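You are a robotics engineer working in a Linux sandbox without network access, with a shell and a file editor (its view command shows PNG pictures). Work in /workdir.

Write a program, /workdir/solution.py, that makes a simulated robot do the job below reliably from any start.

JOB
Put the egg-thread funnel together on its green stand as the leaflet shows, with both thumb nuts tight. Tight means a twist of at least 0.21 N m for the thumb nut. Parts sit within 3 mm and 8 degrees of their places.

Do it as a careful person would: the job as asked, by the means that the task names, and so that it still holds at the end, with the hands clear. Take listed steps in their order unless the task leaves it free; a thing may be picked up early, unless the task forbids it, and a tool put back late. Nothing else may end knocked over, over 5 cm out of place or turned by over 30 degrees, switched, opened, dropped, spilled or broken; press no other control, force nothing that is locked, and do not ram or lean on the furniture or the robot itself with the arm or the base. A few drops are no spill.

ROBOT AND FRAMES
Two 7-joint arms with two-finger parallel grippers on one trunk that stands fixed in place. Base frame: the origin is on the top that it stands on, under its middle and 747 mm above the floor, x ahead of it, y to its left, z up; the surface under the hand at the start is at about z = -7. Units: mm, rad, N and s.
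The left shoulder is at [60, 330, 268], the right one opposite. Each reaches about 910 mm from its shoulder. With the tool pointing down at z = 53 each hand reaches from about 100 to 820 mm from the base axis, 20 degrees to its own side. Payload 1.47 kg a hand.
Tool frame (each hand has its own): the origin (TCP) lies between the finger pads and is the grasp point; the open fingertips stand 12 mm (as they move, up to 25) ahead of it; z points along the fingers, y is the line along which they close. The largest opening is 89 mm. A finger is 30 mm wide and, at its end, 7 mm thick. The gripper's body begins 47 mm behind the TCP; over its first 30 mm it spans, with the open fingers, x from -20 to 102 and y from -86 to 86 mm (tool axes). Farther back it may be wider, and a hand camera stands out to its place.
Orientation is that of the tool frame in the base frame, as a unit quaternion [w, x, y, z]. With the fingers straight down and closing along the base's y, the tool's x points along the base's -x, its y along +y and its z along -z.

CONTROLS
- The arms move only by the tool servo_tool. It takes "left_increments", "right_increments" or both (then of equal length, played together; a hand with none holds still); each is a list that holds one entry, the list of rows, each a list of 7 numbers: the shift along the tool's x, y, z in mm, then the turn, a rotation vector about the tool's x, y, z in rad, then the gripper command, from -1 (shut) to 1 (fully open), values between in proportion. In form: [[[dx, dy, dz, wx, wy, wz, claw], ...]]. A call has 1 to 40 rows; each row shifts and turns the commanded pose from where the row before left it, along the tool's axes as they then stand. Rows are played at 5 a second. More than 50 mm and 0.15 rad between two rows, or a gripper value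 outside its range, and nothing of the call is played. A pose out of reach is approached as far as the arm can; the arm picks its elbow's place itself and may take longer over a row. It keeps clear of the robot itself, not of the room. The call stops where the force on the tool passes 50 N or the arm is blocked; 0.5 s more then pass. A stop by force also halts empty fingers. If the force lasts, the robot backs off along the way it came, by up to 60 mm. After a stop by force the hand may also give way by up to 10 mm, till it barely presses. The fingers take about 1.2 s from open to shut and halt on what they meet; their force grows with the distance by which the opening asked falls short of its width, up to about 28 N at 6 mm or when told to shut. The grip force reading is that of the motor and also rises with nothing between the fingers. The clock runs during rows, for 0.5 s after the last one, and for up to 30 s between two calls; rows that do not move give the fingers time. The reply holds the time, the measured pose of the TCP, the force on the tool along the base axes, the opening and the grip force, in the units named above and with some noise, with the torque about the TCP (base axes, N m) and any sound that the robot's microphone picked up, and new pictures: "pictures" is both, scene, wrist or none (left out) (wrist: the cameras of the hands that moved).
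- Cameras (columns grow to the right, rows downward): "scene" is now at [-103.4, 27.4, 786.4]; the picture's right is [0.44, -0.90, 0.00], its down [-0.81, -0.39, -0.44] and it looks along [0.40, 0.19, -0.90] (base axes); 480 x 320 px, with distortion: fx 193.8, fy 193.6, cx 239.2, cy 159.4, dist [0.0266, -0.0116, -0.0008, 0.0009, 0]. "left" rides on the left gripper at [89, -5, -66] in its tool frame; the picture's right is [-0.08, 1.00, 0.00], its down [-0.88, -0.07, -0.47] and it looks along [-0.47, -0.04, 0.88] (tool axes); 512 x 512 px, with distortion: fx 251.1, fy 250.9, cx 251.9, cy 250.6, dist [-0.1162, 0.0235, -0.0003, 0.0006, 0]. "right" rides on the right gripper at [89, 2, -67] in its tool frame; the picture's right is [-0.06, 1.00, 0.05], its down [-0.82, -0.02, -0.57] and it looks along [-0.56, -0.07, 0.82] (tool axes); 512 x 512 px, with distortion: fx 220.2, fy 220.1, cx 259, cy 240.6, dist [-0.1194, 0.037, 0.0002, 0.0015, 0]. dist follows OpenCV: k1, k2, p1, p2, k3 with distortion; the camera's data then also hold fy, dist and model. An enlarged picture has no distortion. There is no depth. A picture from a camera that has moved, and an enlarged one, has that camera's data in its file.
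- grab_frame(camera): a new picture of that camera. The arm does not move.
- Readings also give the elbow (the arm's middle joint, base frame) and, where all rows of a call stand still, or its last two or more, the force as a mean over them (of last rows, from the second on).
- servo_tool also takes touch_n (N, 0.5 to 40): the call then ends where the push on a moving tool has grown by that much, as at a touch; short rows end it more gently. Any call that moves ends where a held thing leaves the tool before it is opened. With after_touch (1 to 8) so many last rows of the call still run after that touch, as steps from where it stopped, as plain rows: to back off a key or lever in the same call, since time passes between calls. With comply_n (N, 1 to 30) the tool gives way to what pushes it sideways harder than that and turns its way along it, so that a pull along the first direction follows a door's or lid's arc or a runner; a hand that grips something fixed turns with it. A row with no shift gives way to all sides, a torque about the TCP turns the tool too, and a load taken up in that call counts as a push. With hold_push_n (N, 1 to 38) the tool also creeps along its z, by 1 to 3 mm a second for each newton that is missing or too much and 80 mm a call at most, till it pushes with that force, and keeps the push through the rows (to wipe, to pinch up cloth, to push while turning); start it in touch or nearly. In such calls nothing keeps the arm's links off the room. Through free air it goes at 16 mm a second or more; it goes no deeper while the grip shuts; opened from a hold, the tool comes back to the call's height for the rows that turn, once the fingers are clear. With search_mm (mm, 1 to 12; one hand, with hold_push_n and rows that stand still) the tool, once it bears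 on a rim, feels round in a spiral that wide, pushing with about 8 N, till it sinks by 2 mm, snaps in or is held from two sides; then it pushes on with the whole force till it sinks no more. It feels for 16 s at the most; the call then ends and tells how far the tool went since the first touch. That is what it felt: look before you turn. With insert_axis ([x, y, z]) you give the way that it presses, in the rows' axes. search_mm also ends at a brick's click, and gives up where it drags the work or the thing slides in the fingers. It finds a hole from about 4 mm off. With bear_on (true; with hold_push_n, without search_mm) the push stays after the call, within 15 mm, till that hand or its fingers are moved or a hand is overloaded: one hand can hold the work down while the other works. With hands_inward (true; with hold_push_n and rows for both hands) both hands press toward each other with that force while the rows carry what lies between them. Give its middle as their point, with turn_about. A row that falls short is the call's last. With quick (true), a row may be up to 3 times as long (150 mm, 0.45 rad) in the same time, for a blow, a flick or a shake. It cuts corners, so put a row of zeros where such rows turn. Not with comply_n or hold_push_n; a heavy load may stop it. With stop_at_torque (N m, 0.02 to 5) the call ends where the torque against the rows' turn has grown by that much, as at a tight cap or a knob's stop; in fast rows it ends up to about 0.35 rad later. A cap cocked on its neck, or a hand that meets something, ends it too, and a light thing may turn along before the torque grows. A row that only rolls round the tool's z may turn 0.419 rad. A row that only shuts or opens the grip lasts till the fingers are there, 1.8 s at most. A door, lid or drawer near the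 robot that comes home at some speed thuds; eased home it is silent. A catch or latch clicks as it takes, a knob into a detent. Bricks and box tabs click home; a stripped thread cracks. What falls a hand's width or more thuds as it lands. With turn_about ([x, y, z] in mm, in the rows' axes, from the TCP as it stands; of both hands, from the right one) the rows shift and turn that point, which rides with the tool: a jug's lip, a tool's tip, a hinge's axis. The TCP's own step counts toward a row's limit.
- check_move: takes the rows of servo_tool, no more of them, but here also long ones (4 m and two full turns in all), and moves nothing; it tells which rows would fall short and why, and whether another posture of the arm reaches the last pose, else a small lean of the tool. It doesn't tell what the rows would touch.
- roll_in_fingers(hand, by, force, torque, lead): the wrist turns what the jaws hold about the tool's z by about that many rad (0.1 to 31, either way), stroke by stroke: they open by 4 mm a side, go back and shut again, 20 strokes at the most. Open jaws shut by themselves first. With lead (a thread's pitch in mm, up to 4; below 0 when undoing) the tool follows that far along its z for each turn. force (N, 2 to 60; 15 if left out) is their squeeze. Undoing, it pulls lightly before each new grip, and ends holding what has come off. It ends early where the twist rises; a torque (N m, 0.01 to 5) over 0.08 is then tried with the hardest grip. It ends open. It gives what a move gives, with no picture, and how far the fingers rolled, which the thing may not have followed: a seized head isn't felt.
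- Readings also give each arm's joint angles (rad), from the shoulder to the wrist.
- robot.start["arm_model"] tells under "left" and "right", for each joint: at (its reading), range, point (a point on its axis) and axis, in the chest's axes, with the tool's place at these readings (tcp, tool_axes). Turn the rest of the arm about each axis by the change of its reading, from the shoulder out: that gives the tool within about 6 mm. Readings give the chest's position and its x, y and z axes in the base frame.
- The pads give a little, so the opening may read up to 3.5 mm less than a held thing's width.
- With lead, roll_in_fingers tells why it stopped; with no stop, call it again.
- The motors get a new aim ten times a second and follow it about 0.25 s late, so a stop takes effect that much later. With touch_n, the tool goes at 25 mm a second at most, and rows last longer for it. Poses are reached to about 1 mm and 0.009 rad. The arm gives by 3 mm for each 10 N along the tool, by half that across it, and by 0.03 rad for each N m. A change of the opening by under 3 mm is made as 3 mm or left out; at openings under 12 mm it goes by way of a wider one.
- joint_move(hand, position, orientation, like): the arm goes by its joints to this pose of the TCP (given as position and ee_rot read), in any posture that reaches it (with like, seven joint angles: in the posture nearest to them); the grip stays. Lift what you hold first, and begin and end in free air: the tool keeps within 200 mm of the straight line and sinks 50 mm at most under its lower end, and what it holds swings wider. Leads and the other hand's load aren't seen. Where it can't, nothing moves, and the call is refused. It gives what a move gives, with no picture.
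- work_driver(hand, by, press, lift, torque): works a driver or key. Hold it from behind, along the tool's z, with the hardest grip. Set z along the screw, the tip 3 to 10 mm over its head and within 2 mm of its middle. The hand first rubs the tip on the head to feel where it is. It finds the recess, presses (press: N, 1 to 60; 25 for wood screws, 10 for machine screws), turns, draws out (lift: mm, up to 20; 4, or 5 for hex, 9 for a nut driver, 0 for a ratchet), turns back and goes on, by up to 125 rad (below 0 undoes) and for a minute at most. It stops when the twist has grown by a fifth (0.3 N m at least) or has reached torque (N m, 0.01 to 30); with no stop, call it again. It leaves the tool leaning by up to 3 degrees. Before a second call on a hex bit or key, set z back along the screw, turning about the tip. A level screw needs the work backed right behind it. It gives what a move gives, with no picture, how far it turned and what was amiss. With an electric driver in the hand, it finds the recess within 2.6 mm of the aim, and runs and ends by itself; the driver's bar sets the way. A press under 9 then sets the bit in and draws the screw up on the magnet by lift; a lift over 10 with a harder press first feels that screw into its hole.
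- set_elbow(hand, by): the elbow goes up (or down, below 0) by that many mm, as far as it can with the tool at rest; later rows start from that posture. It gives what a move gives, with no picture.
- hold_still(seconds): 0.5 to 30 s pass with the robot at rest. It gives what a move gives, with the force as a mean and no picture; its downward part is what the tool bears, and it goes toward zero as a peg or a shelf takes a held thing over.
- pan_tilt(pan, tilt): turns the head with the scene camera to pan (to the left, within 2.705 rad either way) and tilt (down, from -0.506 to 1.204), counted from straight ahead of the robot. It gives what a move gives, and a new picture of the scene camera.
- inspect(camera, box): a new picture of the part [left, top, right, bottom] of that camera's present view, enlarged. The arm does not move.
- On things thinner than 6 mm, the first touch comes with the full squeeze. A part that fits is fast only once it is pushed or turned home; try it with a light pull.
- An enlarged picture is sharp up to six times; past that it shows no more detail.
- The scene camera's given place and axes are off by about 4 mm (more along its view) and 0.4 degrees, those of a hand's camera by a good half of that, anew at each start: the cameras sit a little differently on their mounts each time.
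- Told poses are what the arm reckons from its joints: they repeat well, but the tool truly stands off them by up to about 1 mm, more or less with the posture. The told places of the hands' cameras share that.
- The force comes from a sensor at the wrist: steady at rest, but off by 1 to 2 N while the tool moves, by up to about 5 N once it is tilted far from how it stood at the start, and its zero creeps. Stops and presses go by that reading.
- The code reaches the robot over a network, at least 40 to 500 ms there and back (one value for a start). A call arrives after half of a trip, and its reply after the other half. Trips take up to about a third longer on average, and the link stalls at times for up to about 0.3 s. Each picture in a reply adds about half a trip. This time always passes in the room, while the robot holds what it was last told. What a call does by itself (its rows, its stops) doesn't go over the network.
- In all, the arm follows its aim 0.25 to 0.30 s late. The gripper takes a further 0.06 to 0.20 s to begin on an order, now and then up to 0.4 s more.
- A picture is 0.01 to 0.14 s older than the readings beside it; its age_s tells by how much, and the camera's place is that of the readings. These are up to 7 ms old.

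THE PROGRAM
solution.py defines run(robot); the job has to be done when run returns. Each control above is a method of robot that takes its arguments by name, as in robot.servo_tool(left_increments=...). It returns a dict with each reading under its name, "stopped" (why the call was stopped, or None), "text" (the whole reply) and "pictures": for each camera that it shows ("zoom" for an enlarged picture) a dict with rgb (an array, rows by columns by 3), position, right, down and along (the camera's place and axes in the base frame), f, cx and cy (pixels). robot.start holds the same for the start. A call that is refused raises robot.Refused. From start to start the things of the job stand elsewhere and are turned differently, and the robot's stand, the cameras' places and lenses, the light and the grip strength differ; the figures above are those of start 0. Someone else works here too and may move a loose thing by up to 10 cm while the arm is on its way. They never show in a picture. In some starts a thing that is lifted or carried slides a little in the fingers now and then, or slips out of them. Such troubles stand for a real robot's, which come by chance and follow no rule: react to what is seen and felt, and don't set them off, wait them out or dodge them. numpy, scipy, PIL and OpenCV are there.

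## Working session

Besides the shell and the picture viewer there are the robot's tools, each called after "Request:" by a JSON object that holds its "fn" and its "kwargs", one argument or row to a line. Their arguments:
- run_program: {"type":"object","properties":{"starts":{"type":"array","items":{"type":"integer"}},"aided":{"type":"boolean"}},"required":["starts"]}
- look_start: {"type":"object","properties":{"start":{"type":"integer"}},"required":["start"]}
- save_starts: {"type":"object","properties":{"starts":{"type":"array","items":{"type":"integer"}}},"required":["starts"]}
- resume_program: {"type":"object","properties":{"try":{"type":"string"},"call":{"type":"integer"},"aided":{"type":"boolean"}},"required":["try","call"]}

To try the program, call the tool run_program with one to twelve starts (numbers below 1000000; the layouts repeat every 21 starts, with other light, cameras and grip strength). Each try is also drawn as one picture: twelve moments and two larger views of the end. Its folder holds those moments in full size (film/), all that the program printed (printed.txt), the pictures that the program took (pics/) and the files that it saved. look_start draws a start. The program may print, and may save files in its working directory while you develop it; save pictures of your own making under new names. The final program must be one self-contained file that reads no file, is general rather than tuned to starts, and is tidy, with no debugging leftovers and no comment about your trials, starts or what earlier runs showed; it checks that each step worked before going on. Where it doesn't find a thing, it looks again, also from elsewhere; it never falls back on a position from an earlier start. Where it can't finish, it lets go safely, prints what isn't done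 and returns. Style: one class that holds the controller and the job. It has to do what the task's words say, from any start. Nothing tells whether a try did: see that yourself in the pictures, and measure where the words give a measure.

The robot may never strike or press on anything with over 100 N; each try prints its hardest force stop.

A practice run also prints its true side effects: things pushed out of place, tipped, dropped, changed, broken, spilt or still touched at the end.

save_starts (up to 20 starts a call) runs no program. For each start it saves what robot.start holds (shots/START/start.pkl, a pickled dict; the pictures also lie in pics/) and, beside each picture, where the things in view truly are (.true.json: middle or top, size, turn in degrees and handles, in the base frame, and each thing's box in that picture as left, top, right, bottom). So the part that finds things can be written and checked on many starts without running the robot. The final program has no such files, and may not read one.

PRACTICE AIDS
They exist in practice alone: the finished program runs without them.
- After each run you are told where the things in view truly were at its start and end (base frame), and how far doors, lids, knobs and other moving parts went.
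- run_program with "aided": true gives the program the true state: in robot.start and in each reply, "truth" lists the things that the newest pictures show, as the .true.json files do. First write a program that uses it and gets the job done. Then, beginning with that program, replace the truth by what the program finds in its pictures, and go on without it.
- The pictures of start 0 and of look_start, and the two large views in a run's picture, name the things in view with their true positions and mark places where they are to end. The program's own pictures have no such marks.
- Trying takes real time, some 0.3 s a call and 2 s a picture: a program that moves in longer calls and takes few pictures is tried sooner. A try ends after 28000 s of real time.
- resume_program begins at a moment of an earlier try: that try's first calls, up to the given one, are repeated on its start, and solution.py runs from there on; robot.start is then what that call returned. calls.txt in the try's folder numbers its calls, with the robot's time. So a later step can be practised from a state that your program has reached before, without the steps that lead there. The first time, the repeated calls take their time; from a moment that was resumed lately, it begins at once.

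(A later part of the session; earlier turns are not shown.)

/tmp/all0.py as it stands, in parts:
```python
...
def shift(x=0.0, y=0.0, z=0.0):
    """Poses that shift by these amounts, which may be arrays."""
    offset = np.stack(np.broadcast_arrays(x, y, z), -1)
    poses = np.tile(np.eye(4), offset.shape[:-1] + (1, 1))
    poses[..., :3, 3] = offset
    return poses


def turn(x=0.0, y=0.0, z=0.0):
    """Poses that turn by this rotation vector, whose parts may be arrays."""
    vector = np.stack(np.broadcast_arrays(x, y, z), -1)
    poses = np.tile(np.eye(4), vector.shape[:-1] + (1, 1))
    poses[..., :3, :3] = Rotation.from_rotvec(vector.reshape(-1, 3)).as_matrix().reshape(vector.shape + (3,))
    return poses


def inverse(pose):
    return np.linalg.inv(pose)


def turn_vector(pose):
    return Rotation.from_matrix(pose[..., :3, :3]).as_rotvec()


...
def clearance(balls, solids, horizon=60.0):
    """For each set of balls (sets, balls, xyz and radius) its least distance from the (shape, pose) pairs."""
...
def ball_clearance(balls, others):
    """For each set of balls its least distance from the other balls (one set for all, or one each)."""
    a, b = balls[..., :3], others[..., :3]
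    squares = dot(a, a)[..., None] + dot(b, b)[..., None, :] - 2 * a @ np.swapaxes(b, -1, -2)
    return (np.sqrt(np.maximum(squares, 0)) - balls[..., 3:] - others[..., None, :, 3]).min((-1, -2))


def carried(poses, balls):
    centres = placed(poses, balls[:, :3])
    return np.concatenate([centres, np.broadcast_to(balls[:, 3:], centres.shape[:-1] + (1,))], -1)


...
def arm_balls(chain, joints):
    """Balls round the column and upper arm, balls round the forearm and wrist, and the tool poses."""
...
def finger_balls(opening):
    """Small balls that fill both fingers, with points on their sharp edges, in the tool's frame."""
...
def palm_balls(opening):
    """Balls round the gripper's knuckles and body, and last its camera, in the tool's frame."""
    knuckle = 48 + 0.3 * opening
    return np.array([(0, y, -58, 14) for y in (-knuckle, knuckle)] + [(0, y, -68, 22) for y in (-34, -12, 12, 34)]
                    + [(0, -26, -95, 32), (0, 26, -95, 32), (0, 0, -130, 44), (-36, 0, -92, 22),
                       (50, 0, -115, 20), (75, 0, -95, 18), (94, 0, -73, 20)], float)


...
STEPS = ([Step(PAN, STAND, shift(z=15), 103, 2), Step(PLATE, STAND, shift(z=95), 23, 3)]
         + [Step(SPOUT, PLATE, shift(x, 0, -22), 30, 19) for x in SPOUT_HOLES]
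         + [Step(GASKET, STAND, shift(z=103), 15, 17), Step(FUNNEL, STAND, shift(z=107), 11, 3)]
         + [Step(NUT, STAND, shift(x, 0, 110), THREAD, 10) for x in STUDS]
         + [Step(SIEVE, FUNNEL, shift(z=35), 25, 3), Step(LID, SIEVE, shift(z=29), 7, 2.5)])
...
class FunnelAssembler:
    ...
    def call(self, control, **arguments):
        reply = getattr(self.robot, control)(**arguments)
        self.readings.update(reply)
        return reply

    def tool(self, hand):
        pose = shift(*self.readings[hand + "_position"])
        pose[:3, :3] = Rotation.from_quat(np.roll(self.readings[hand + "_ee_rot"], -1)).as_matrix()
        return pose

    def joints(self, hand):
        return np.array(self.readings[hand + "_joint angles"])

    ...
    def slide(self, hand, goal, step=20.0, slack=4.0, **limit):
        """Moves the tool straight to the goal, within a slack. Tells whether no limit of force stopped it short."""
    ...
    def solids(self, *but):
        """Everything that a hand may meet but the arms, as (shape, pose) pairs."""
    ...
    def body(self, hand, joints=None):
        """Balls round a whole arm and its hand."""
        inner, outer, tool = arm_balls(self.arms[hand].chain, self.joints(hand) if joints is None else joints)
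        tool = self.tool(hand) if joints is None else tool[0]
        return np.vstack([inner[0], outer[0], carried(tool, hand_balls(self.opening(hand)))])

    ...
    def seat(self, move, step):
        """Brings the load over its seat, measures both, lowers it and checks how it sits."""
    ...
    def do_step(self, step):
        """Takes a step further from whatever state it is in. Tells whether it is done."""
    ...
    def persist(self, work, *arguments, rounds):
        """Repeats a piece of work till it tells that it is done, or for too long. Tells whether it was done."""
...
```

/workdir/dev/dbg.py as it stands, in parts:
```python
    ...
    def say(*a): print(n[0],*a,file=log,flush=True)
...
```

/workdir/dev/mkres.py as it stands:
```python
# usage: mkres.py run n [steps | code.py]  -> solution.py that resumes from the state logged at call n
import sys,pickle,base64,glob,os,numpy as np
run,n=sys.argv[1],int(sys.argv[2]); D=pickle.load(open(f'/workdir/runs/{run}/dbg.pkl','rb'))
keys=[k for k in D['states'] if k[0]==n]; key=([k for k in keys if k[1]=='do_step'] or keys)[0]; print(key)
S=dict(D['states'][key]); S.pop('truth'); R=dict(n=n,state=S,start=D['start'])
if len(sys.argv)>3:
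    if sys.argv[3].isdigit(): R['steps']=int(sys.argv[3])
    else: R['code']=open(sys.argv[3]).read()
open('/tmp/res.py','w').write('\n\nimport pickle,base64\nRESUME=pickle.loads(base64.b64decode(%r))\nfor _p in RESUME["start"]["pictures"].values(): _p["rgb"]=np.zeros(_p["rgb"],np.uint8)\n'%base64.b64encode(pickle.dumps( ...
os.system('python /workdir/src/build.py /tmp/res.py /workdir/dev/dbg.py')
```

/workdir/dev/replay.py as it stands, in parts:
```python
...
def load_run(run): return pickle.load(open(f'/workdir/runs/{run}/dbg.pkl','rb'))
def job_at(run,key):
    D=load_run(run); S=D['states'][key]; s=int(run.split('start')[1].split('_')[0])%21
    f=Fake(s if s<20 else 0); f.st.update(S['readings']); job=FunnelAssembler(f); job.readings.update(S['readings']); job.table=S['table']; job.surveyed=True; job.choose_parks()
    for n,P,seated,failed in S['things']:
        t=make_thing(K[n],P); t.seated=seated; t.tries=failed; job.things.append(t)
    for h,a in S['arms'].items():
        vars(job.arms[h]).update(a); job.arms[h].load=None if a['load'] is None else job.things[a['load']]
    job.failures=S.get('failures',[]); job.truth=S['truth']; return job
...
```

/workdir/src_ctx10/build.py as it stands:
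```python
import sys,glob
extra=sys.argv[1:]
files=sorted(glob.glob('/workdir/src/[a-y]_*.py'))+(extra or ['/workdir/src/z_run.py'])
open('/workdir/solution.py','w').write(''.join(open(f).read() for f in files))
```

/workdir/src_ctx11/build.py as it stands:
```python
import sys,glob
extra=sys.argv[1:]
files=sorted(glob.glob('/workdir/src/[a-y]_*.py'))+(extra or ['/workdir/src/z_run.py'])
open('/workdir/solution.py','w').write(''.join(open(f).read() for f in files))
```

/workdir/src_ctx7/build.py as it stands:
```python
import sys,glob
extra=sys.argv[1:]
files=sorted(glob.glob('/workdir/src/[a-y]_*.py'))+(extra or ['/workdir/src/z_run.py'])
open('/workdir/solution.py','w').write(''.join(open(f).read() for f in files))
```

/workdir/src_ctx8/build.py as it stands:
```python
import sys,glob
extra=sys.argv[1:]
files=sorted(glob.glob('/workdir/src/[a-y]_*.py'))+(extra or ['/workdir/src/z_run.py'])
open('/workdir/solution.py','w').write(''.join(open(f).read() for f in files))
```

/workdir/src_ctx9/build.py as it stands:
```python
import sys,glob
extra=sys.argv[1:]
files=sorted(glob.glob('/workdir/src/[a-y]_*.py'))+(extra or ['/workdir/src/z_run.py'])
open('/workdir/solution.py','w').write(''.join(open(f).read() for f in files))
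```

```bash
cd /workdir && grep -n "pick thumb" runs/065_start367/log.txt | head -3; sed -n '/pick thumb/,/pick sieve/p' runs/065_start367/log.txt | grep -v "tighten\|do_step" | cut -c1-210
```

```text
125:333 pick thumb nut [  24.9 -444.2    0.3] right p-11 c6.8 w46 t 542
134:358 pick thumb nut [ 322.3 -387.     0.3] right p0 c3.3 w46 t 606
172:458 pick thumb nut [406.5 217.7   0.3] left p-0 c0.9 w46 t 828
333 pick thumb nut [  24.9 -444.2    0.3] right p-11 c6.8 w46 t 542
342   fit sight thumb nut sup 0.60 moved [ 0.4 -1.5  0.1] [ 0.  -0.  -0.1] err [ 0.3 -0.7  0.5] tilt 0.0/0
342   fit sight thumb nut sup 0.61 moved [ 0.2 -0.2  0.4] [-0.1 -1.3 -0. ] err [ 0.5 -0.9  0.9] tilt 1.3/0
344   fit sight thumb nut sup 0.69 moved [-0.   0.2  0.2] [ 0.  -0.  -0.1] err [ 0.3 -0.5  0.6] tilt 0.0/0
344   fit sight thumb nut sup 0.70 moved [ 0.2 -0.2  0.2] [ 0.  -0.7 -0.1] err [ 0.5 -0.7  0.9] tilt 0.7/0
348 lay_down right t 576
349   REFUSED joint_move it found no way there; nothing moved
356 let_go w 29.5 f 27.5 z 29.4 t 601
358 pick thumb nut [ 322.3 -387.     0.3] right p0 c3.3 w46 t 606
362   fit sight thumb nut sup 0.55 moved [0.1 0.2 0.1] [-0.  0.  0.] err [-0.5  0.1  0.4] tilt 0.0/0
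362   fit sight thumb nut sup 0.55 moved [-0.2  0.3  0.1] [2.9 4.2 0.2] err [-0.7  0.4  0.5] tilt 5.1/0
364   fit sight thumb nut sup 0.62 moved [ 0.3 -0.1  0.1] [0. 0. 0.] err [-0.2  0.1  0.5] tilt 0.0/0
364   fit sight thumb nut sup 0.62 moved [0.1 0.1 0.2] [ 0.3 -0.2  0. ] err [-0.1  0.1  0.7] tilt 0.4/0
368 seat thumb nut p0 ^0 t 627
376   fit sight_host stand sup 0.80 moved [0.6 0.3 0.1] [-0.  -0.   0.2] err [-0.1 -1.1 -0. ] tilt 0.0/0
377   fit sight_load thumb nut sup 0.72 moved [ 0.1 -0.3 -0.7] [-0.5 -0.9  0. ] err [ 0.4 -0.6 -0.2] tilt 1.0/0
379   lower left 9.0 False [0.9, 0.0, 0.0] [0.02, 0.16, 0.0]
380   roll [ 1 True [ 221.2 -269.3  138.4] [ 0.8 -1.3 -0.5  3.1 -0.5  1.4  0.9] [-2.8, 4.2, 3.2] [-0.23, 0.04, 0.05]
380   thread [ 221.2 -269.3  138.4] [-2.8, 4.2, 3.2]
381   thread [ 221.2 -269.3  138.4] [0.4, 0.7, -0.2]
381 let_go w 29.2 f 28.0 z 148.1 t 646
383   thread [ 221.8 -269.7  138.3] [0.3, -0.1, -0.5]
397   roll [ 5 True [ 220.6 -269.1  137.6] [ 0.8 -1.3 -0.5  3.1 -0.5  1.4  0.9] [-0.7, 3.5, -0.3] [-0.04, 0.23, 0.05]
413   roll [ 9 True [ 220.5 -269.1  136. ] [ 0.8 -1.3 -0.5  3.1 -0.5  1.4  0.9] [-0.5, 3.0, -0.1] [-0.01, 0.16, 0.04]
429   roll [ 13 True [ 221.1 -269.3  134. ] [ 0.8 -1.3 -0.5  3.1 -0.5  1.3  0.9] [-2.3, 1.1, 2.2] [0.29, 0.11, -0.01]
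437   STOP servo_tool stopped in row 11 (right hand): the torque grew by the amount asked; the commanded pose is now the measured one
437   roll [ 15 False [ 220.9 -269.6  132.2] [ 1.1 -1.5 -0.7  3.1 -0.7  1.5 -0.2] [1.3, 0.3, -0.3] [0.06, 0.02, -0.18]
454 let_go w 29.2 f 27.7 z 140.6 t 823
457   fit sight_host stand sup 0.84 moved [-0.7 -0.2  0. ] [0.  0.  0.1] err [-0.8 -1.3 -0. ] tilt 0.0/0
458   fit check_seat thumb nut sup 0.61 moved [0.3 0.2 0.2] [ 0.4  0.5 -0. ] err [ 0.5 -0.6  0.2] tilt 0.6/0
458 pick thumb nut [406.5 217.7   0.3] left p-0 c0.9 w46 t 828
466   fit sight thumb nut sup 0.59 moved [ 0.5  0.3 -0. ] [-0.  0. -0.] err [-0.  -0.   0.3] tilt 0.0/0
466   fit sight thumb nut sup 0.53 moved [-1.   1.3  3.2] [ 39.2  32.  -89.8] err [-1.   1.3  3.5] tilt 45.2/0
468   fit sight thumb nut sup 0.60 moved [0.3 0.2 0.1] [-0. -0. -0.] err [0.3 0.1 0.4] tilt 0.0/0
468   fit sight thumb nut sup 0.62 moved [ 1.6 -0.   0.7] [  70.8    1.6 -164.3] err [1.9 0.1 1.1] tilt 46.6/0
472 seat thumb nut p0 ^0 t 855
481   fit sight_host stand sup 0.76 moved [0.8 0.3 0.1] [-0.  -0.  -0.2] err [ 0.  -1.   0.1] tilt 0.0/0
482   fit sight_load thumb nut sup 0.75 moved [ 1.4 -1.1  1.2] [-1.  -1.5  0. ] err [ 1.4 -1.5  1.5] tilt 1.8/0
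484   lower left 12.5 False [0.1, 0.1, 0.2] [0.01, 0.07, -0.01]
485   roll [ 1 True [187.8 -60.7 140.7] [ 1.2 -0.1  0.   2.4 -0.   0.8 -1.9] [0.7, 0.7, 2.5] [-0.03, 0.01, -0.01]
485   thread [187.8 -60.7 140.7] [0.7, 0.7, 2.5]
486   thread [187.4 -59.7 144.8] [0.5, 0.0, -0.7]
486   ERROR the thumb nut didn't take the thread
487 seat thumb nut p-2 ^0 t 880
495   fit sight_host stand sup 0.82 moved [-0.3 -0.2 -0. ] [-0.  0. -0.] err [-0.3 -1.1  0.1] tilt 0.0/0
496   fit sight_load thumb nut sup 0.76 moved [-0.3 -0.2 -2.5] [-3.8 -2.4 -0. ] err [-0.5 -0.9 -0.5] tilt 4.5/6
496   ERROR the thumb nut has slid in the fingers
496 lay_down left t 888
500 let_go w 29.5 f 27.6 z 32.0 t 902
502 pick thumb nut [406.1 217.2   0.3] left p-0 c2.1 w46 t 907
505   fit sight thumb nut sup 0.54 moved [-0.2 -0.2  0.1] [0. 0. 0.] err [ 1.  -0.9  0.4] tilt 0.0/0
505   fit sight thumb nut sup 0.53 moved [-0.2  0.1 -0.1] [ 1.2  2.3 -0. ] err [ 0.8 -0.8  0.3] tilt 2.6/0
507   fit sight thumb nut sup 0.61 moved [0.  0.5 0.2] [0. 0. 0.] err [ 1.  -0.4  0.6] tilt 0.0/0
507   fit sight thumb nut sup 0.62 moved [0.2 0.2 0.3] [ 1.   0.8 -0. ] err [ 1.2 -0.2  1. ] tilt 1.3/0
511 seat thumb nut p0 ^0 t 923
518   fit sight_host stand sup 0.75 moved [ 0.3 -0.5  0.1] [-0.  -0.  -0.1] err [ 0.  -1.6  0.2] tilt 0.0/0
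519   fit sight_load thumb nut sup 0.74 moved [1.  0.8 0.9] [ 1.3 -0.6  0. ] err [1.1 0.2 1.6] tilt 1.4/0
521   lower left 11.2 False [0.5, 0.2, -0.1] [-0.02, 0.1, -0.01]
522   STOP servo_tool stopped in row 5 (left hand): the force on the tool passed its limit at 50 N (the readings are from after the stop); the commanded pose is now the measured one
522   ERROR the left hand was stopped: stopped in row 5 (left hand): the force on the tool passed its limit at 50 N (the readings are from after the stop); the commanded pose is now the measured one
523 seat thumb nut p-1 ^0 t 936
531   fit sight_host stand sup 0.72 moved [-0.5  0.4  0. ] [-0.  -0.   0.1] err [ 0.5 -1.2  0.2] tilt 0.0/0
532   fit sight_load thumb nut sup 0.74 moved [0.2 1.1 0.6] [ 0.5  0.3 -0. ] err [ 0.2 -0.8  0.8] tilt 0.6/1
534   lower left 9.1 False [0.8, -0.4, -0.4] [0.08, 0.09, 0.0]
535   thread [185.1 -59.3 136.1] [0.1, 4.7, 2.9]
536   thread [185.2 -59.3 136.2] [-0.3, 3.7, -1.9]
536 let_go w 28.8 f 27.6 z 145.9 t 955
538   thread [185.7 -60.9 139.6] [0.7, 0.2, -0.4]
548   roll [ 5 True [184.2 -58.9 139.5] [ 1.  -0.1  0.3  2.4  0.   0.8 -2.5] [-4.0, 5.6, 4.4] [-0.14, 0.23, 0.01]
564   roll [ 9 True [184.6 -59.2 137.6] [ 0.8 -0.1  0.4  2.4  0.   0.8 -2.5] [-3.2, 5.5, 4.3] [0.17, 0.23, 0.02]
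580   roll [ 13 True [184.7 -59.2 134.4] [ 0.8 -0.1  0.5  2.4  0.   0.8 -2.5] [-1.6, 3.0, -0.2] [0.17, 0.13, 0.02]
596   roll [ 17 True [184.3 -58.8 132.9] [ 0.8 -0.1  0.5  2.4  0.1  0.8 -2.5] [-2.6, 3.9, 1.6] [-0.02, 0.16, 0.02]
600   STOP servo_tool stopped in row 7 (left hand): the torque grew by the amount asked; the commanded pose is now the measured one
600   roll [ 18 False [184.9 -60.6 133.1] [ 0.7 -0.1  0.6  2.4  0.1  0.8 -1. ] [0.8, -0.6, -0.9] [0.17, 0.13, -0.23]
615 let_go w 29.2 f 27.6 z 141.4 t 1142
618   fit sight_host stand sup 0.85 moved [-0.   0.2  0. ] [ 0.   0.  -0.1] err [ 0.5 -1.   0.3] tilt 0.0/0
619   fit check_seat thumb nut sup 0.61 moved [-0.7  0.3  0.5] [-0.6  0.6 -0. ] err [ 0.3 -1.1  0.8] tilt 0.8/0
619 pick sieve [ 441.8 -442.6    8.4] right p0 c0.7 w66 t 1147
```

```bash
cd /workdir && for s in 362 363; do echo == $s; grep -B7 -A9 "didn't take" runs/065_start$s/log.txt | grep -v "tighten\|do_step" | cut -c1-180; done
```

```text
== 362
379 seat thumb nut p-0 ^0 t 624
388   fit sight_host stand sup 0.78 moved [-0.5 -0.3  0.2] [-0. -0. -0.] err [-0.2  0.   0.9] tilt 0.0/0
389   fit sight_load thumb nut sup 0.74 moved [ 1.2 -0.9  1.8] [-1.  -1.1 -0. ] err [ 0.3 -0.5  1.4] tilt 1.4/0
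391   lower left 12.0 False [-0.4, 1.0, 0.5] [-0.12, -0.01, 0.03]
392   roll [ 1 True [256.9 334.7 141.7] [ 1.1 -1.7 -0.9  2.9 -1.   1.8 -2.4] [-0.7, 1.3, 5.5] [-0.11, -0.01, 0.01]
392   thread [256.9 334.7 141.7] [-0.7, 1.3, 5.5]
393   thread [256.4 334.3 146.3] [-0.2, 0.9, -0.3]
393   ERROR the thumb nut didn't take the thread
394 seat thumb nut p-2 ^0 t 649
402   fit sight_host stand sup 0.72 moved [ 0.  -0.6  0. ] [ 0.   0.  -0.1] err [-0.1 -0.6  0.9] tilt 0.0/0
403   fit sight_load thumb nut sup 0.68 moved [ 0.  -0.4 -2.6] [ 2.8 -2.1  0.1] err [-0.3 -0.4  0.1] tilt 3.6/10
405   lower left 7.9 False [0.2, 0.6, 0.9] [-0.09, -0.06, 0.04]
406   thread [255.4 334.5 139.6] [0.7, 0.7, 0.5]
407   thread [255.4 334.5 139.6] [0.0, 0.2, -0.2]
407 let_go w 29.6 f 27.9 z 148.3 t 668
409   thread [255.3 333.9 139.6] [0.1, 0.4, 0.4]
== 363
512 seat thumb nut p0 ^0 t 910
521   fit sight_host stand sup 0.82 moved [ 0.2 -0.9  0.1] [-0.   0.  -0.1] err [-0.9 -0.7 -0.4] tilt 0.0/0
522   fit sight_load thumb nut sup 0.72 moved [0.5 1.4 0.8] [ 0.4  0.2 -0. ] err [0.8 0.5 0.8] tilt 0.4/0
524   lower left 11.3 False [-0.6, -0.2, 0.7] [-0.09, -0.05, -0.01]
525   roll [ 1 True [285.   92.4 144. ] [ 1.1  0.1 -0.   2.1  0.   0.9  2.2] [0.1, 2.2, 3.2] [0.07, -0.03, -0.01]
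525   thread [285.   92.4 144. ] [0.1, 2.2, 3.2]
526   thread [284.8  91.5 148.9] [-0.1, 0.2, 0.4]
526   ERROR the thumb nut didn't take the thread
527 seat thumb nut p-0 ^0 t 934
535   fit sight_host stand sup 0.81 moved [ 0.2 -0.2  0.1] [-0.   0.   0.1] err [ 0.3 -0.8 -0.4] tilt 0.0/0
536   fit sight_load thumb nut sup 0.76 moved [ 0.1 -0.3 -1.3] [ 1.6  0.3 -0. ] err [-0.  -0.2  0.7] tilt 1.6/4
538   lower left 9.1 False [0.1, 0.5, 1.3] [0.0, -0.03, -0.01]
539   thread [285.7  91.  142.8] [1.2, 4.2, 1.9]
540   thread [285.7  91.  142.8] [0.5, 1.6, 1.2]
540 let_go w 29.2 f 27.5 z 148.4 t 950
542   thread [285.5  90.1 142.7] [-0.3, 0.5, 1.0]
```

```bash
cd /workdir && cat > dev/t21.py <<'E'
import re,glob,numpy as np,sys
np.set_printoptions(precision=1,suppress=True,linewidth=200)
vec=lambda s:np.array(s.split(),float)
rows=[]
for f in sorted(glob.glob('runs/0[5-9]*/log.txt')):
    if f[5:8]<sys.argv[1]: continue
    L=open(f).read().split('\n'); first=False
    for i,l in enumerate(L):
        if 'pick thumb' in l: first=True
        if 'sight_load thumb' in l and 'err' in l and 'sight_host' in L[i-1] and 'lower left' in L[i+1]:
            m=re.findall(r'\[([^\]]*)\]',l); h=re.findall(r'\[([^\]]*)\]',L[i-1])
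            if len(h)<3: continue
            k=i+1
            while 'lower left' in L[k+1]: k+=1
            left=float(L[i+1].split()[3]); bad=any('ERROR' in x for x in L[k+1:k+6])
            e=vec(m[2])-vec(h[2]); b=e-vec(m[0])
            rows.append((first,bad,np.hypot(*b[:2]),np.hypot(*e[:2]),b[2],e[2],left,left-vec(m[0])[2],k-i))
            if bad or k>i+1: print(f[5:-8],rows[-1][:2],np.array(rows[-1][2:]))
            first=False
R=np.array(rows,float); F=R[R[:,0]==1]; print(len(R),len(F),'bad',F[:,1].sum())
print('xy before',np.percentile(F[:,2],[10,50,90,100]),'after',np.percentile(F[:,3],[10,50,90,100]))
print('z before',np.percentile(F[:,4],[0,10,50,90,100]),'after',np.percentile(F[:,5],[0,10,50,90,100]))
G=F[F[:,1]==0]; print('left good',np.sort(G[:,6]),'\nleft by grasp',np.sort(G[:,7]))
E
python dev/t21.py 050
```

```text
059_start351 (True, True) [ 1.3  1.5  1.1  1.  10.4 10.5  1. ]
065_start362 (True, True) [ 0.8  0.7 -1.3  0.5 12.  10.2  1. ]
065_start363 (True, True) [ 1.2  2.1  0.4  1.2 11.3 10.5  1. ]
065_start367 (True, True) [ 0.6  1.5  0.2  1.4 12.5 11.3  1. ]
065_start367 (True, True) [ 1.   2.1  0.5  1.4 11.2 10.3  1. ]
57 53 bad 5.0
xy before [0.2 0.9 1.7 2.4] after [0.4 1.2 1.9 2.2]
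z before [-1.3 -0.6  0.4  1.1  3.7] after [-1.   0.   0.9  1.6  2. ]
left good [ 8.7  8.8  8.9  8.9  9.   9.   9.1  9.1  9.1  9.2  9.2  9.3  9.3  9.3  9.3  9.3  9.3  9.3  9.4  9.4  9.5  9.5  9.5  9.6  9.6  9.8  9.8  9.9 10.  10.  10.  10.2 10.2 10.3 10.4 10.5 10.6 10.6 10.6
 10.6 10.7 10.8 10.9 11.  11.3 11.3 11.4 11.7] 
left by grasp [ 7.9  8.5  8.6  8.6  8.7  8.7  8.7  8.8  8.8  8.8  8.9  8.9  8.9  8.9  9.   9.   9.   9.   9.1  9.1  9.2  9.2  9.2  9.2  9.2  9.3  9.3  9.4  9.4  9.4  9.4  9.6  9.6  9.6  9.6  9.7  9.7  9.7  9.7
  9.7  9.8 10.  10.3 10.3 10.4 10.6 11.7 13.6]
```

```bash
cd /workdir && export OMP_NUM_THREADS=1 OPENBLAS_NUM_THREADS=1 && python src/build.py && sed -n 520,527p runs/065_start367/calls.txt | cut -c1-250; cat > dev/t22.py <<'E'
exec(open('/workdir/dev/replay.py').read())
run='065_start367'; D=load_run(run)
for key in ((522,'error'),(486,'error'),(536,'let_go')):
    job=job_at(run,key); h='left'; T=job.tool(h); print(key,T[:3,3],T[:3,0],job.joints(h),job.readings['left_ft_force'],job.readings['left_wrist_torque'],job.joints('right'))
    inner,outer,_=arm_balls(job.arms[h].chain,job.joints(h))
    for name,B in (('fing',carried(T,finger_balls(30))),('palm',carried(T,palm_balls(30))),('outer',outer[0]),('inner',inner[0,8:])):
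        print(name,[round(float(clearance(B[None],[s])[0])) for s in job.solids()], ball_clearance(B[None],job.body('right')))
print([t.kind.name for t in job.things])
for h in D['hops']:
    if 472<h[0]<530: print(h[0],h[1],np.array(h[3]),h[4])
E
python dev/t22.py
```

```text
520 931.8 s servo_tool
521 933.3 s servo_tool
522 934.7 s servo_tool
523 936.5 s servo_tool
524 939.0 s joint_move
525 941.5 s joint_move
526 942.5 s servo_tool
527 942.6 s grab_frame
(522, 'error') [186.2 -59.9 138.9] [ 0.85  0.52 -0.02] [ 1.19 -0.07  0.06  2.4   0.04  0.82  1.77] [0.4, 1.1, -0.8] [-0.04, 0.1, -0.01] [-1.54 -0.5  -0.04  2.   -0.02  1.64  0.02]
fing [60, 60, 60, 60, 60, 60, 12, 16, 7, 20, 60, 60, 60, 60, 60, 60, 29, 51, 60, 60, 60] [195.18]
palm [60, 60, 60, 60, 60, 60, 60, 60, 25, 60, 60, 60, 60, 60, 60, 60, 60, 60, 60, 60, 60] [157.32]
outer [60, 60, 60, 60, 60, 60, 60, 60, 60, 60, 60, 60, 60, 60, 60, 60, 60, 60, 60, 60, 60] [134.65]
inner [60, 60, 60, 60, 60, 60, 60, 60, 60, 60, 60, 60, 60, 60, 60, 60, 60, 60, 60, 60, 60] [410.56]
(486, 'error') [187.4 -59.7 144.8] [-1.    0.08 -0.03] [ 1.24 -0.09  0.03  2.4  -0.04  0.83 -1.93] [0.5, 0.0, -0.7] [-0.01, 0.09, -0.01] [-1.54 -0.5  -0.04  2.   -0.02  1.64  0.02]
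fing [60, 60, 60, 60, 60, 60, 16, 22, 11, 26, 60, 60, 60, 60, 60, 60, 33, 54, 60, 60, 60] [186.19]
palm [60, 60, 60, 60, 60, 60, 60, 60, 31, 60, 60, 60, 60, 60, 60, 60, 60, 60, 60, 60, 60] [151.1]
outer [60, 60, 60, 60, 60, 60, 60, 60, 60, 60, 60, 60, 60, 60, 60, 60, 60, 60, 60, 60, 60] [124.55]
inner [60, 60, 60, 60, 60, 60, 60, 60, 60, 60, 60, 60, 60, 60, 60, 60, 60, 60, 60, 60, 60] [415.98]
(536, 'let_go') [185.2 -59.3 136.2] [-0.79  0.61 -0.01] [ 1.15 -0.08  0.11  2.42  0.01  0.79 -2.54] [-0.3, 3.7, -1.9] [0.05, 0.11, 0.0] [-1.54 -0.5  -0.04  2.   -0.02  1.64  0.02]
fing [60, 60, 60, 60, 60, 60, 11, 14, 12, 18, 60, 60, 60, 60, 60, 60, 29, 51, 60, 60, 60] [192.49]
palm [60, 60, 60, 60, 60, 60, 60, 60, 29, 60, 60, 60, 60, 60, 60, 60, 60, 60, 60, 60, 60] [157.98]
outer [60, 60, 60, 60, 60, 60, 60, 60, 60, 60, 60, 60, 60, 60, 60, 60, 60, 60, 60, 60, 60] [132.71]
inner [60, 60, 60, 60, 60, 60, 60, 60, 60, 60, 60, 60, 60, 60, 60, 60, 60, 60, 60, 60, 60] [412.97]
['leaflet', 'stand', 'gasket', 'funnel', 'spout plate', 'spout rack', 'drip pan', 'sieve', 'lid', 'plate rest', 'thumb nut', 'thumb nut', 'spout', 'spout', 'spout', 'spout', 'spout']
473 right [-1.6  -0.5   0.    2.    0.    1.64  0.  ] [-1.54 -0.49 -0.04  2.   -0.02  1.65  0.02]
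474 left [ 0.82 -0.13 -0.03  2.48 -0.01  0.8  -1.  ] [ 0.76 -0.13  0.03  2.47  0.    0.8  -1.  ]
475 left [ 1.27 -0.12 -0.01  2.36  0.    0.91  0.64] [ 1.25 -0.12  0.01  2.36  0.    0.91  0.64]
488 left [ 1.16 -0.14 -0.06  2.29  0.    1.01  0.36] [ 1.11 -0.13 -0.01  2.29  0.01  1.01  0.36]
489 left [ 1.34 -0.11 -0.09  2.33  0.    0.94  0.24] [ 1.18 -0.1   0.07  2.33  0.02  0.94  0.23]
497 left [ 0.6  -0.17 -0.1   2.35  0.04  1.05  0.4 ] [ 0.59 -0.17 -0.09  2.35  0.04  1.04  0.39]
498 left [ 0.54  0.05 -0.25  2.54  0.11  0.64  0.39] [ 0.48  0.05 -0.18  2.54  0.11  0.64  0.39]
504 left [ 0.31 -0.14 -0.    2.6   0.    0.68  0.89] [ 0.33 -0.14 -0.01  2.59 -0.01  0.69  0.9 ]
512 left [ 1.27 -0.12 -0.01  2.35  0.    0.91  2.21] [ 1.22 -0.12  0.04  2.35  0.01  0.92  2.21]
524 left [ 0.95 -0.17  0.01  2.25  0.    1.07  1.4 ] [ 0.93 -0.17  0.02  2.25 -0.    1.07  1.4 ]
525 left [ 1.24 -0.11  0.02  2.34  0.    0.93 -0.15] [ 1.14 -0.11  0.11  2.34  0.02  0.93 -0.16]
```

```bash
cd /workdir && grep -l "search_mm" -r src_ctx* dev runs/*/solution.py | head; echo; grep -l "comply_n" -r src_ctx* dev runs/*/solution.py | head; echo; grep -h "hold_push_n" -r src_ctx* dev | sort | uniq | head; ls dev; ls *.md *.txt 2>/dev/null
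```

```text
base.py
dbg.py
dims.py
dims2.py
e1.py
e2.py
e3.py
e4.py
e5.py
e6.py
e7.py
e8.py
e9.py
errs.py
fake.py
kin.py
layouts.py
lib.py
meas.py
mkres.py
pairs.py
replay.py
showfit.py
stats.py
t1.py
t10.py
t11.py
t12.py
t13.py
t14.py
t15.py
t16.py
t17.py
t18.py
t19.py
t2.py
t20.py
t21.py
t22.py
t3.py
t4.py
t5.py
t6.py
t7.py
t8.py
t9.py
t_ev.py
t_host.py
t_nut.py
t_stud.py
t_ud.py
t_ud2.py
t_ud3.py
top.py
util.py
vis.py
worlds
x_drop.py
x_head.py
x_probe.py
x_screw.py
x_start.py
x_tight.py
x_tight2.py
x_tilt.py
x_tumble.py
```

```bash
cd /workdir; cat dev/x_start.py
```

```text
G=job.lower.__func__.__globals__; F0=G['FEELING']; low=job.lower; offs=[(2,0,0),(0,2.5,0)]
def lower(m,s,seat):
    o=offs.pop(0) if offs else (0,0,0)
    say('OFFSET',o); low(m,s,shift(*o)@seat)
job.lower=lower
say('RESULT',job.persist(job.do_step,STEPS[0],rounds=6))
```

```bash
cd /workdir && export OMP_NUM_THREADS=1 OPENBLAS_NUM_THREADS=1 && cat > dev/x_centre.py <<'E'
def lower(m,s,seat):
    h=m.hand; arm=job.arms[h]; hold=inverse(arm.grip); base=seat@hold
    def rel(): return (job.tool(h)-base)[:3,3]
    def F(): return job.readings[h+'_ft_force'],np.degrees(turn_vector(job.tool(h)@inverse(base)))
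    for mode in ('touch','comply','push','search'):
        for x,y in ((0,0),(1.5,0),(-1.5,0),(0,1.5),(0,-1.5))+(((3,0),(-3,0),(0,3),(0,-3)) if mode=='touch' else ()):
            tool=shift(x,y)@base
            job.slide(h,shift(z=s.entry+7)@tool,5)
            job.slide(h,shift(z=-1.5)@tool,2.5,touch_n=3)
            say(mode,x,y,'touch',rel(),*F())
            try:
                if mode=='comply':
                    r=job.call('servo_tool',**{h+'_increments':[job.rows(h,shift(z=-4)@arm.aim,0.5)]},comply_n=2)
                elif mode=='push':
                    r=job.call('servo_tool',**{h+'_increments':[job.rows(h,shift(z=-3)@arm.aim,1)+[[0]*6+[arm.claw]]*3]})
                elif mode=='search':
                    r=job.call('servo_tool',**{h+'_increments':[[[0]*6+[arm.claw]]*3]},hold_push_n=6,search_mm=3)
                if mode!='touch':
                    arm.aim=job.tool(h); say('    after',rel(),*F(),r['stopped'],'t',job.readings['clock'],r['text'][:200].replace('\n',' ') if mode=='search' else '')
            except robot.Refused as e: say('refused',e)
            if not job.slide(h,shift(z=7)@arm.aim,2,touch_n=7): say('STUCK'); raise KeyError('x')
    raise KeyError('end')
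job.lower=lower
job.do_step(STEPS[0])
E
python dev/mkres.py 065_start367 511 dev/x_centre.py
```

```text
(511, 'do_step')
```

Request:
{"fn": "resume_program", "kwargs": {
  "try": "065_start367",
  "call": 511,
  "aided": true
}}

```text
start 367: the program ran to its end; ended at 949 s after 23 calls; force stops 0; side effects: fios nut is still touched; picture: runs/066_start367/film.png
truly, at the start (base frame, mm): drip pan middle [420.0, -623.0, 3.0], turned -175.0 degrees; spout plate middle [123.0, 130.0, 12.0], turned 75.0 degrees; gasket middle [206.0, 114.0, 10.0], turned 80.0 degrees; copper funnel middle [362.0, -8.0, 20.0], turned 111.0 degrees; brass spout middle [406.0, -202.0, -4.0], turned -154.0 degrees; brass spout middle [86.0, -479.0, -4.0], turned 175.0 degrees; brass spout middle [273.0, -547.0, -4.0], turned -73.0 degrees; brass spout middle [242.0, -513.0, 16.0], turned 34.0 degrees; brass spout middle [348.0, -305.0, -4.0], turned -84.0 degrees; yolk sieve middle [442.0, -442.0, 8.0], turned -99.0 degrees; funnel lid middle [68.0, -139.0, 6.0], turned 113.0 degrees; thumb nut middle [25.0, -445.0, 0.0], turned -48.0 degrees; thumb nut middle [323.0, -387.0, 0.0], turned 88.0 degrees; leaflet middle [545.0, -106.0, 123.0], turned -77.0 degrees; funnel stand middle [204.0, -164.0, 49.0], turned -80.0 degrees; plate rest middle [164.0, 124.0, -1.0], turned -99.0 degrees
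truly, at the end (base frame, mm): drip pan middle [235.0, -115.0, 17.0], turned -95.0 degrees; spout plate middle [235.0, -114.0, 89.0], turned 85.0 degrees; gasket middle [234.0, -114.0, 95.0], turned 85.0 degrees; copper funnel middle [381.0, -155.0, 15.0], turned -107.0 degrees; brass spout middle [239.0, -68.0, 84.0], turned -30.0 degrees; brass spout middle [231.0, -159.0, 84.0], turned -126.0 degrees; brass spout middle [237.0, -90.0, 84.0], turned -154.0 degrees; brass spout middle [233.0, -136.0, 84.0], turned -171.0 degrees; brass spout middle [235.0, -113.0, 84.0], turned -140.0 degrees; yolk sieve middle [442.0, -442.0, 8.0], turned -99.0 degrees; funnel lid middle [68.0, -139.0, 6.0], turned 113.0 degrees; thumb nut middle [461.0, 160.0, 381.0], turned -117.0 degrees; funnel stand middle [235.0, -114.0, 49.0], turned -95.0 degrees; spout rack middle [236.0, -411.0, 8.0], turned -82.0 degrees; leaflet middle [545.0, -106.0, 123.0], turned -77.0 degrees
Traceback (most recent call last):
  File "solution.py", line 1950, in run
    if RES and RES.get('code'): exec(RES['code'],dict(globals(),job=job,say=say,robot=robot,truth=truth))
                                ~~~~^^^^^^^^^^^^^^^^^^^^^^^^^^^^^^^^^^^^^^^^^^^^^^^^^^^^^^^^^^^^^^^^^^^^^
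  File "<string>", line 24, in <module>
  File "solution.py", line 1892, in g
    try: return f(*a,**k)
                ~^^^^^^^^
  File "solution.py", line 1778, in do_step
    self.seat(move, step)
    ~~~~~~~~~^^^^^^^^^^^^
  File "solution.py", line 1892, in g
    try: return f(*a,**k)
                ~^^^^^^^^
  File "solution.py", line 1744, in seat
    self.check_stand()
    ~~~~~~~~~~~~~~~~^^
  File "solution.py", line 1892, in g
    try: return f(*a,**k)
                ~^^^^^^^^
  File "solution.py", line 1257, in check_stand
    raise RuntimeError("the stand has moved")
RuntimeError: the stand has moved

calls 534 clock 948.4
```

```bash
cd /workdir && cut -c1-330 $(ls -d runs/*_start367 | tail -1)/log.txt | grep -v do_step | head -60
```

```text
511 seat thumb nut p0 ^0 t 918
518   fit sight_host stand sup 0.07 moved [-0.4 -0.4  0. ] [-0.  0. -0.] err [-31.7 -51.5   0.1] tilt 0.0/0
519   fit sight_load thumb nut sup 0.76 moved [-1.6 -2.7  0.9] [ 0.6 -0.6 -0. ] err [1.4 0.4 0.5] tilt 0.6/0
519 check_stand  t 926
534   adopt [('1.40', [235.0, -115.0, 50.0], True), ('0.96', [232.0, -150.0, 50.0], False), ('0.95', [238.0, -82.0, 50.0], False), ('0.84', [226.0, -209.0, 50.0], False)] ['err [-0.2 -1.5  0.9] tilt 0.0/0']
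534   ERROR the stand has moved
534 Traceback (most recent call last):
  File "solution.py", line 1950, in run
    if RES and RES.get('code'): exec(RES['code'],dict(globals(),job=job,say=say,robot=robot,truth=truth))
                                ~~~~^^^^^^^^^^^^^^^^^^^^^^^^^^^^^^^^^^^^^^^^^^^^^^^^^^^^^^^^^^^^^^^^^^^^^
  File "<string>", line 24, in <module>
  File "solution.py", line 1892, in g
    try: return f(*a,**k)
                ~^^^^^^^^
    self.seat(move, step)
    ~~~~~~~~~^^^^^^^^^^^^
  File "solution.py", line 1892, in g
    try: return f(*a,**k)
                ~^^^^^^^^
  File "solution.py", line 1744, in seat
    self.check_stand()
    ~~~~~~~~~~~~~~~~^^
  File "solution.py", line 1892, in g
    try: return f(*a,**k)
                ~^^^^^^^^
  File "solution.py", line 1257, in check_stand
    raise RuntimeError("the stand has moved")
RuntimeError: the stand has moved
```

```bash
cd /workdir && export OMP_NUM_THREADS=1 OPENBLAS_NUM_THREADS=1 && grep -m2 "do_step" runs/065_start366/log.txt; sed -i 's/^job.do_step(STEPS\[0\])$/job.persist(job.do_step,STEPS[9],rounds=5)/' dev/x_centre.py; N=$(grep -m1 "do_step" runs/065_start366/log.txt | cut -d' ' -f1); python dev/mkres.py 065_start366 $N dev/x_centre.py
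```

```text
79 do_step drip pan t 150
92 do_step drip pan t 172
(79, 'do_step')
```

Request:
{"fn": "resume_program", "kwargs": {
  "try": "065_start366",
  "call": 79,
  "aided": true
}}

```text
start 366: the program ran to its end; ended at 201 s after 30 calls; force stops 0; side effects: fios nut is still touched; picture: runs/067_start366/film.png
truly, at the start (base frame, mm): drip pan middle [228.0, -340.0, 8.0], turned 100.0 degrees; spout plate middle [207.0, 518.0, 17.0], turned 66.0 degrees; gasket middle [302.0, 498.0, 15.0], turned 81.0 degrees; copper funnel middle [451.0, 388.0, 25.0], turned 71.0 degrees; brass spout middle [163.0, 171.0, 1.0], turned -36.0 degrees; brass spout middle [452.0, -185.0, 1.0], turned -108.0 degrees; brass spout middle [113.0, -92.0, 1.0], turned -27.0 degrees; brass spout middle [418.0, -234.0, 1.0], turned -7.0 degrees; brass spout middle [342.0, -157.0, 1.0], turned -70.0 degrees; yolk sieve middle [400.0, -53.0, 13.0], turned -54.0 degrees; funnel lid middle [444.0, 162.0, 11.0], turned 115.0 degrees; thumb nut middle [95.0, -189.0, 5.0], turned -25.0 degrees; thumb nut middle [508.0, -97.0, 5.0], turned -11.0 degrees; funnel stand middle [298.0, 203.0, 54.0], turned -94.0 degrees; spout rack middle [258.0, -90.0, 13.0], turned -87.0 degrees; leaflet middle [667.0, 162.0, 128.0], turned -100.0 degrees
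truly, at the end (base frame, mm): drip pan middle [228.0, -340.0, 8.0], turned 100.0 degrees; spout plate middle [207.0, 518.0, 17.0], turned 66.0 degrees; gasket middle [302.0, 498.0, 15.0], turned 81.0 degrees; copper funnel middle [451.0, 388.0, 25.0], turned 71.0 degrees; brass spout middle [163.0, 171.0, 1.0], turned -36.0 degrees; brass spout middle [452.0, -185.0, 1.0], turned -108.0 degrees; brass spout middle [113.0, -92.0, 1.0], turned -27.0 degrees; brass spout middle [418.0, -234.0, 1.0], turned -7.0 degrees; brass spout middle [342.0, -157.0, 1.0], turned -70.0 degrees; yolk sieve middle [400.0, -53.0, 13.0], turned -54.0 degrees; funnel lid middle [444.0, 162.0, 11.0], turned 115.0 degrees; thumb nut middle [305.0, 309.0, 123.0], turned -115.0 degrees; thumb nut middle [508.0, -97.0, 5.0], turned -11.0 degrees; funnel stand middle [298.0, 203.0, 54.0], turned -94.0 degrees; plate rest middle [264.0, 504.0, 4.0], turned -103.0 degrees; leaflet middle [667.0, 162.0, 128.0], turned -100.0 degrees
Traceback (most recent call last):
  File "solution.py", line 1950, in run
    if RES and RES.get('code'): exec(RES['code'],dict(globals(),job=job,say=say,robot=robot,truth=truth))
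                                ~~~~^^^^^^^^^^^^^^^^^^^^^^^^^^^^^^^^^^^^^^^^^^^^^^^^^^^^^^^^^^^^^^^^^^^^^
  File "<string>", line 24, in <module>
  File "solution.py", line 1805, in persist
    if self.readings["clock"] < deadline and work(*arguments):
                                             ~~~~^^^^^^^^^^^^
  File "solution.py", line 1892, in g
    try: return f(*a,**k)
                ~^^^^^^^^
  File "solution.py", line 1778, in do_step
    self.seat(move, step)
    ~~~~~~~~~^^^^^^^^^^^^
  File "solution.py", line 1892, in g
    try: return f(*a,**k)
                ~^^^^^^^^
  File "solution.py", line 1749, in seat
    self.lower(move, step, seat)
    ~~~~~~~~~~^^^^^^^^^^^^^^^^^^
  File "<string>", line 21, in lower
KeyError: 'x'

calls 109 clock 201.0
```

```bash
cd /workdir && cut -c1-300 $(ls -d runs/*_start366 | tail -1)/log.txt | grep -v "do_step\|^ \|Traceback" | head -60
```

```text
79 pick thumb nut [  93.9 -188.8    5. ] left p-0 c2.1 w46 t 150
89   fit sight thumb nut sup 0.63 moved [1.2 0.7 0.1] [ 0. -0.  0.] err [0.  0.9 0.1] tilt 0.0/0
89   fit sight thumb nut sup 0.64 moved [-0.3  0.5  0.9] [2.6 2.9 0.1] err [-0.3  1.4  1. ] tilt 3.9/0
91   fit sight thumb nut sup 0.67 moved [-0.  -0.2  0.1] [-0.  0.  0.] err [0.  0.7 0.2] tilt 0.0/0
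91   fit sight thumb nut sup 0.68 moved [-0.2  0.4  0.6] [0.3 1.  0. ] err [-0.2  1.2  0.8] tilt 1.1/0
95 seat thumb nut p0 ^0 t 184
105   fit sight_host stand sup 0.61 moved [-0.3 -0.7  0. ] [-0.   0.   0.1] err [-1.4 -1.4  0.4] tilt 0.0/0
106   fit sight_load thumb nut sup 0.74 moved [ 0.4 -0.   0.1] [ 0.1 -0.2  0. ] err [-0.8 -1.1  1. ] tilt 0.2/0
108   lower left 9.6 False [-0.1, 0.1, 0.9] [-0.04, -0.02, 0.03]
108 touch 0 0 touch [0.3 0.6 8.1] [-0.1, 0.1, 0.9] [ 0.  -0.2 -0.2]
109 STUCK
KeyError: 'x'
```

```bash
cd /workdir && export OMP_NUM_THREADS=1 OPENBLAS_NUM_THREADS=1 && cat > dev/x_centre.py <<'E'
def lower(m,s,seat):
    h=m.hand; arm=job.arms[h]; hold=inverse(arm.grip); base=seat@hold
    def rel(): return (job.tool(h)-base)[:3,3]
    def F(): return job.readings[h+'_ft_force']
    for x,y in [(r*np.cos(a),r*np.sin(a)) for a in np.arange(4)*np.pi/2 for r in (3.5,2.8,2.1,1.4,0.7)]:
        tool=shift(x,y)@base
        job.slide(h,shift(z=s.entry+7)@tool,5)
        job.slide(h,shift(z=-1.5)@tool,2.5,touch_n=3.01)
        a,f=rel(),F()
        off=job.slide(h,shift(z=6)@arm.aim,1,touch_n=7)
        say('%.1f %.1f'%(x,y),a,f,'free' if off else 'STUCK',rel(),F())
        for k in range(3):
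            if not off:
                job.slide(h,shift(z=0.3)@arm.aim@turn(z=-0.25),slack=8); off=job.slide(h,shift(z=6)@arm.aim,1,touch_n=7); say('   back',off)
        if not off: raise SystemExit
    job.slide(h,shift(z=30)@arm.aim)
    raise SystemExit
job.lower=lower
try: job.persist(job.do_step,STEPS[9],rounds=5)
except SystemExit: pass
E
python dev/mkres.py 065_start366 79 dev/x_centre.py
```

```text
(79, 'do_step')
```

Request:
{"fn": "resume_program", "kwargs": {
  "try": "065_start366",
  "call": 79,
  "aided": true
}}

```text
start 366: the program ran to its end; ended at 303 s after 98 calls; force stops 0; side effects: fios nut is still touched; picture: runs/068_start366/film.png
truly, at the start (base frame, mm): drip pan middle [228.0, -340.0, 8.0], turned 100.0 degrees; spout plate middle [207.0, 518.0, 17.0], turned 66.0 degrees; gasket middle [302.0, 498.0, 15.0], turned 81.0 degrees; copper funnel middle [451.0, 388.0, 25.0], turned 71.0 degrees; brass spout middle [163.0, 171.0, 1.0], turned -36.0 degrees; brass spout middle [452.0, -185.0, 1.0], turned -108.0 degrees; brass spout middle [113.0, -92.0, 1.0], turned -27.0 degrees; brass spout middle [418.0, -234.0, 1.0], turned -7.0 degrees; brass spout middle [342.0, -157.0, 1.0], turned -70.0 degrees; yolk sieve middle [400.0, -53.0, 13.0], turned -54.0 degrees; funnel lid middle [444.0, 162.0, 11.0], turned 115.0 degrees; thumb nut middle [95.0, -189.0, 5.0], turned -25.0 degrees; thumb nut middle [508.0, -97.0, 5.0], turned -11.0 degrees; funnel stand middle [298.0, 203.0, 54.0], turned -94.0 degrees; spout rack middle [258.0, -90.0, 13.0], turned -87.0 degrees; leaflet middle [667.0, 162.0, 128.0], turned -100.0 degrees
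truly, at the end (base frame, mm): drip pan middle [228.0, -340.0, 8.0], turned 100.0 degrees; spout plate middle [207.0, 518.0, 17.0], turned 66.0 degrees; gasket middle [302.0, 498.0, 15.0], turned 81.0 degrees; copper funnel middle [451.0, 388.0, 25.0], turned 71.0 degrees; brass spout middle [163.0, 171.0, 1.0], turned -36.0 degrees; brass spout middle [452.0, -185.0, 1.0], turned -108.0 degrees; brass spout middle [113.0, -92.0, 1.0], turned -27.0 degrees; brass spout middle [418.0, -234.0, 1.0], turned -7.0 degrees; brass spout middle [342.0, -157.0, 1.0], turned -70.0 degrees; yolk sieve middle [400.0, -53.0, 13.0], turned -54.0 degrees; funnel lid middle [444.0, 162.0, 11.0], turned 115.0 degrees; thumb nut middle [304.0, 307.0, 161.0], turned -129.0 degrees; thumb nut middle [508.0, -97.0, 5.0], turned -11.0 degrees; funnel stand middle [298.0, 202.0, 54.0], turned -93.0 degrees; plate rest middle [264.0, 504.0, 4.0], turned -103.0 degrees; leaflet middle [667.0, 162.0, 128.0], turned -100.0 degrees
calls 177 clock 302.6
```

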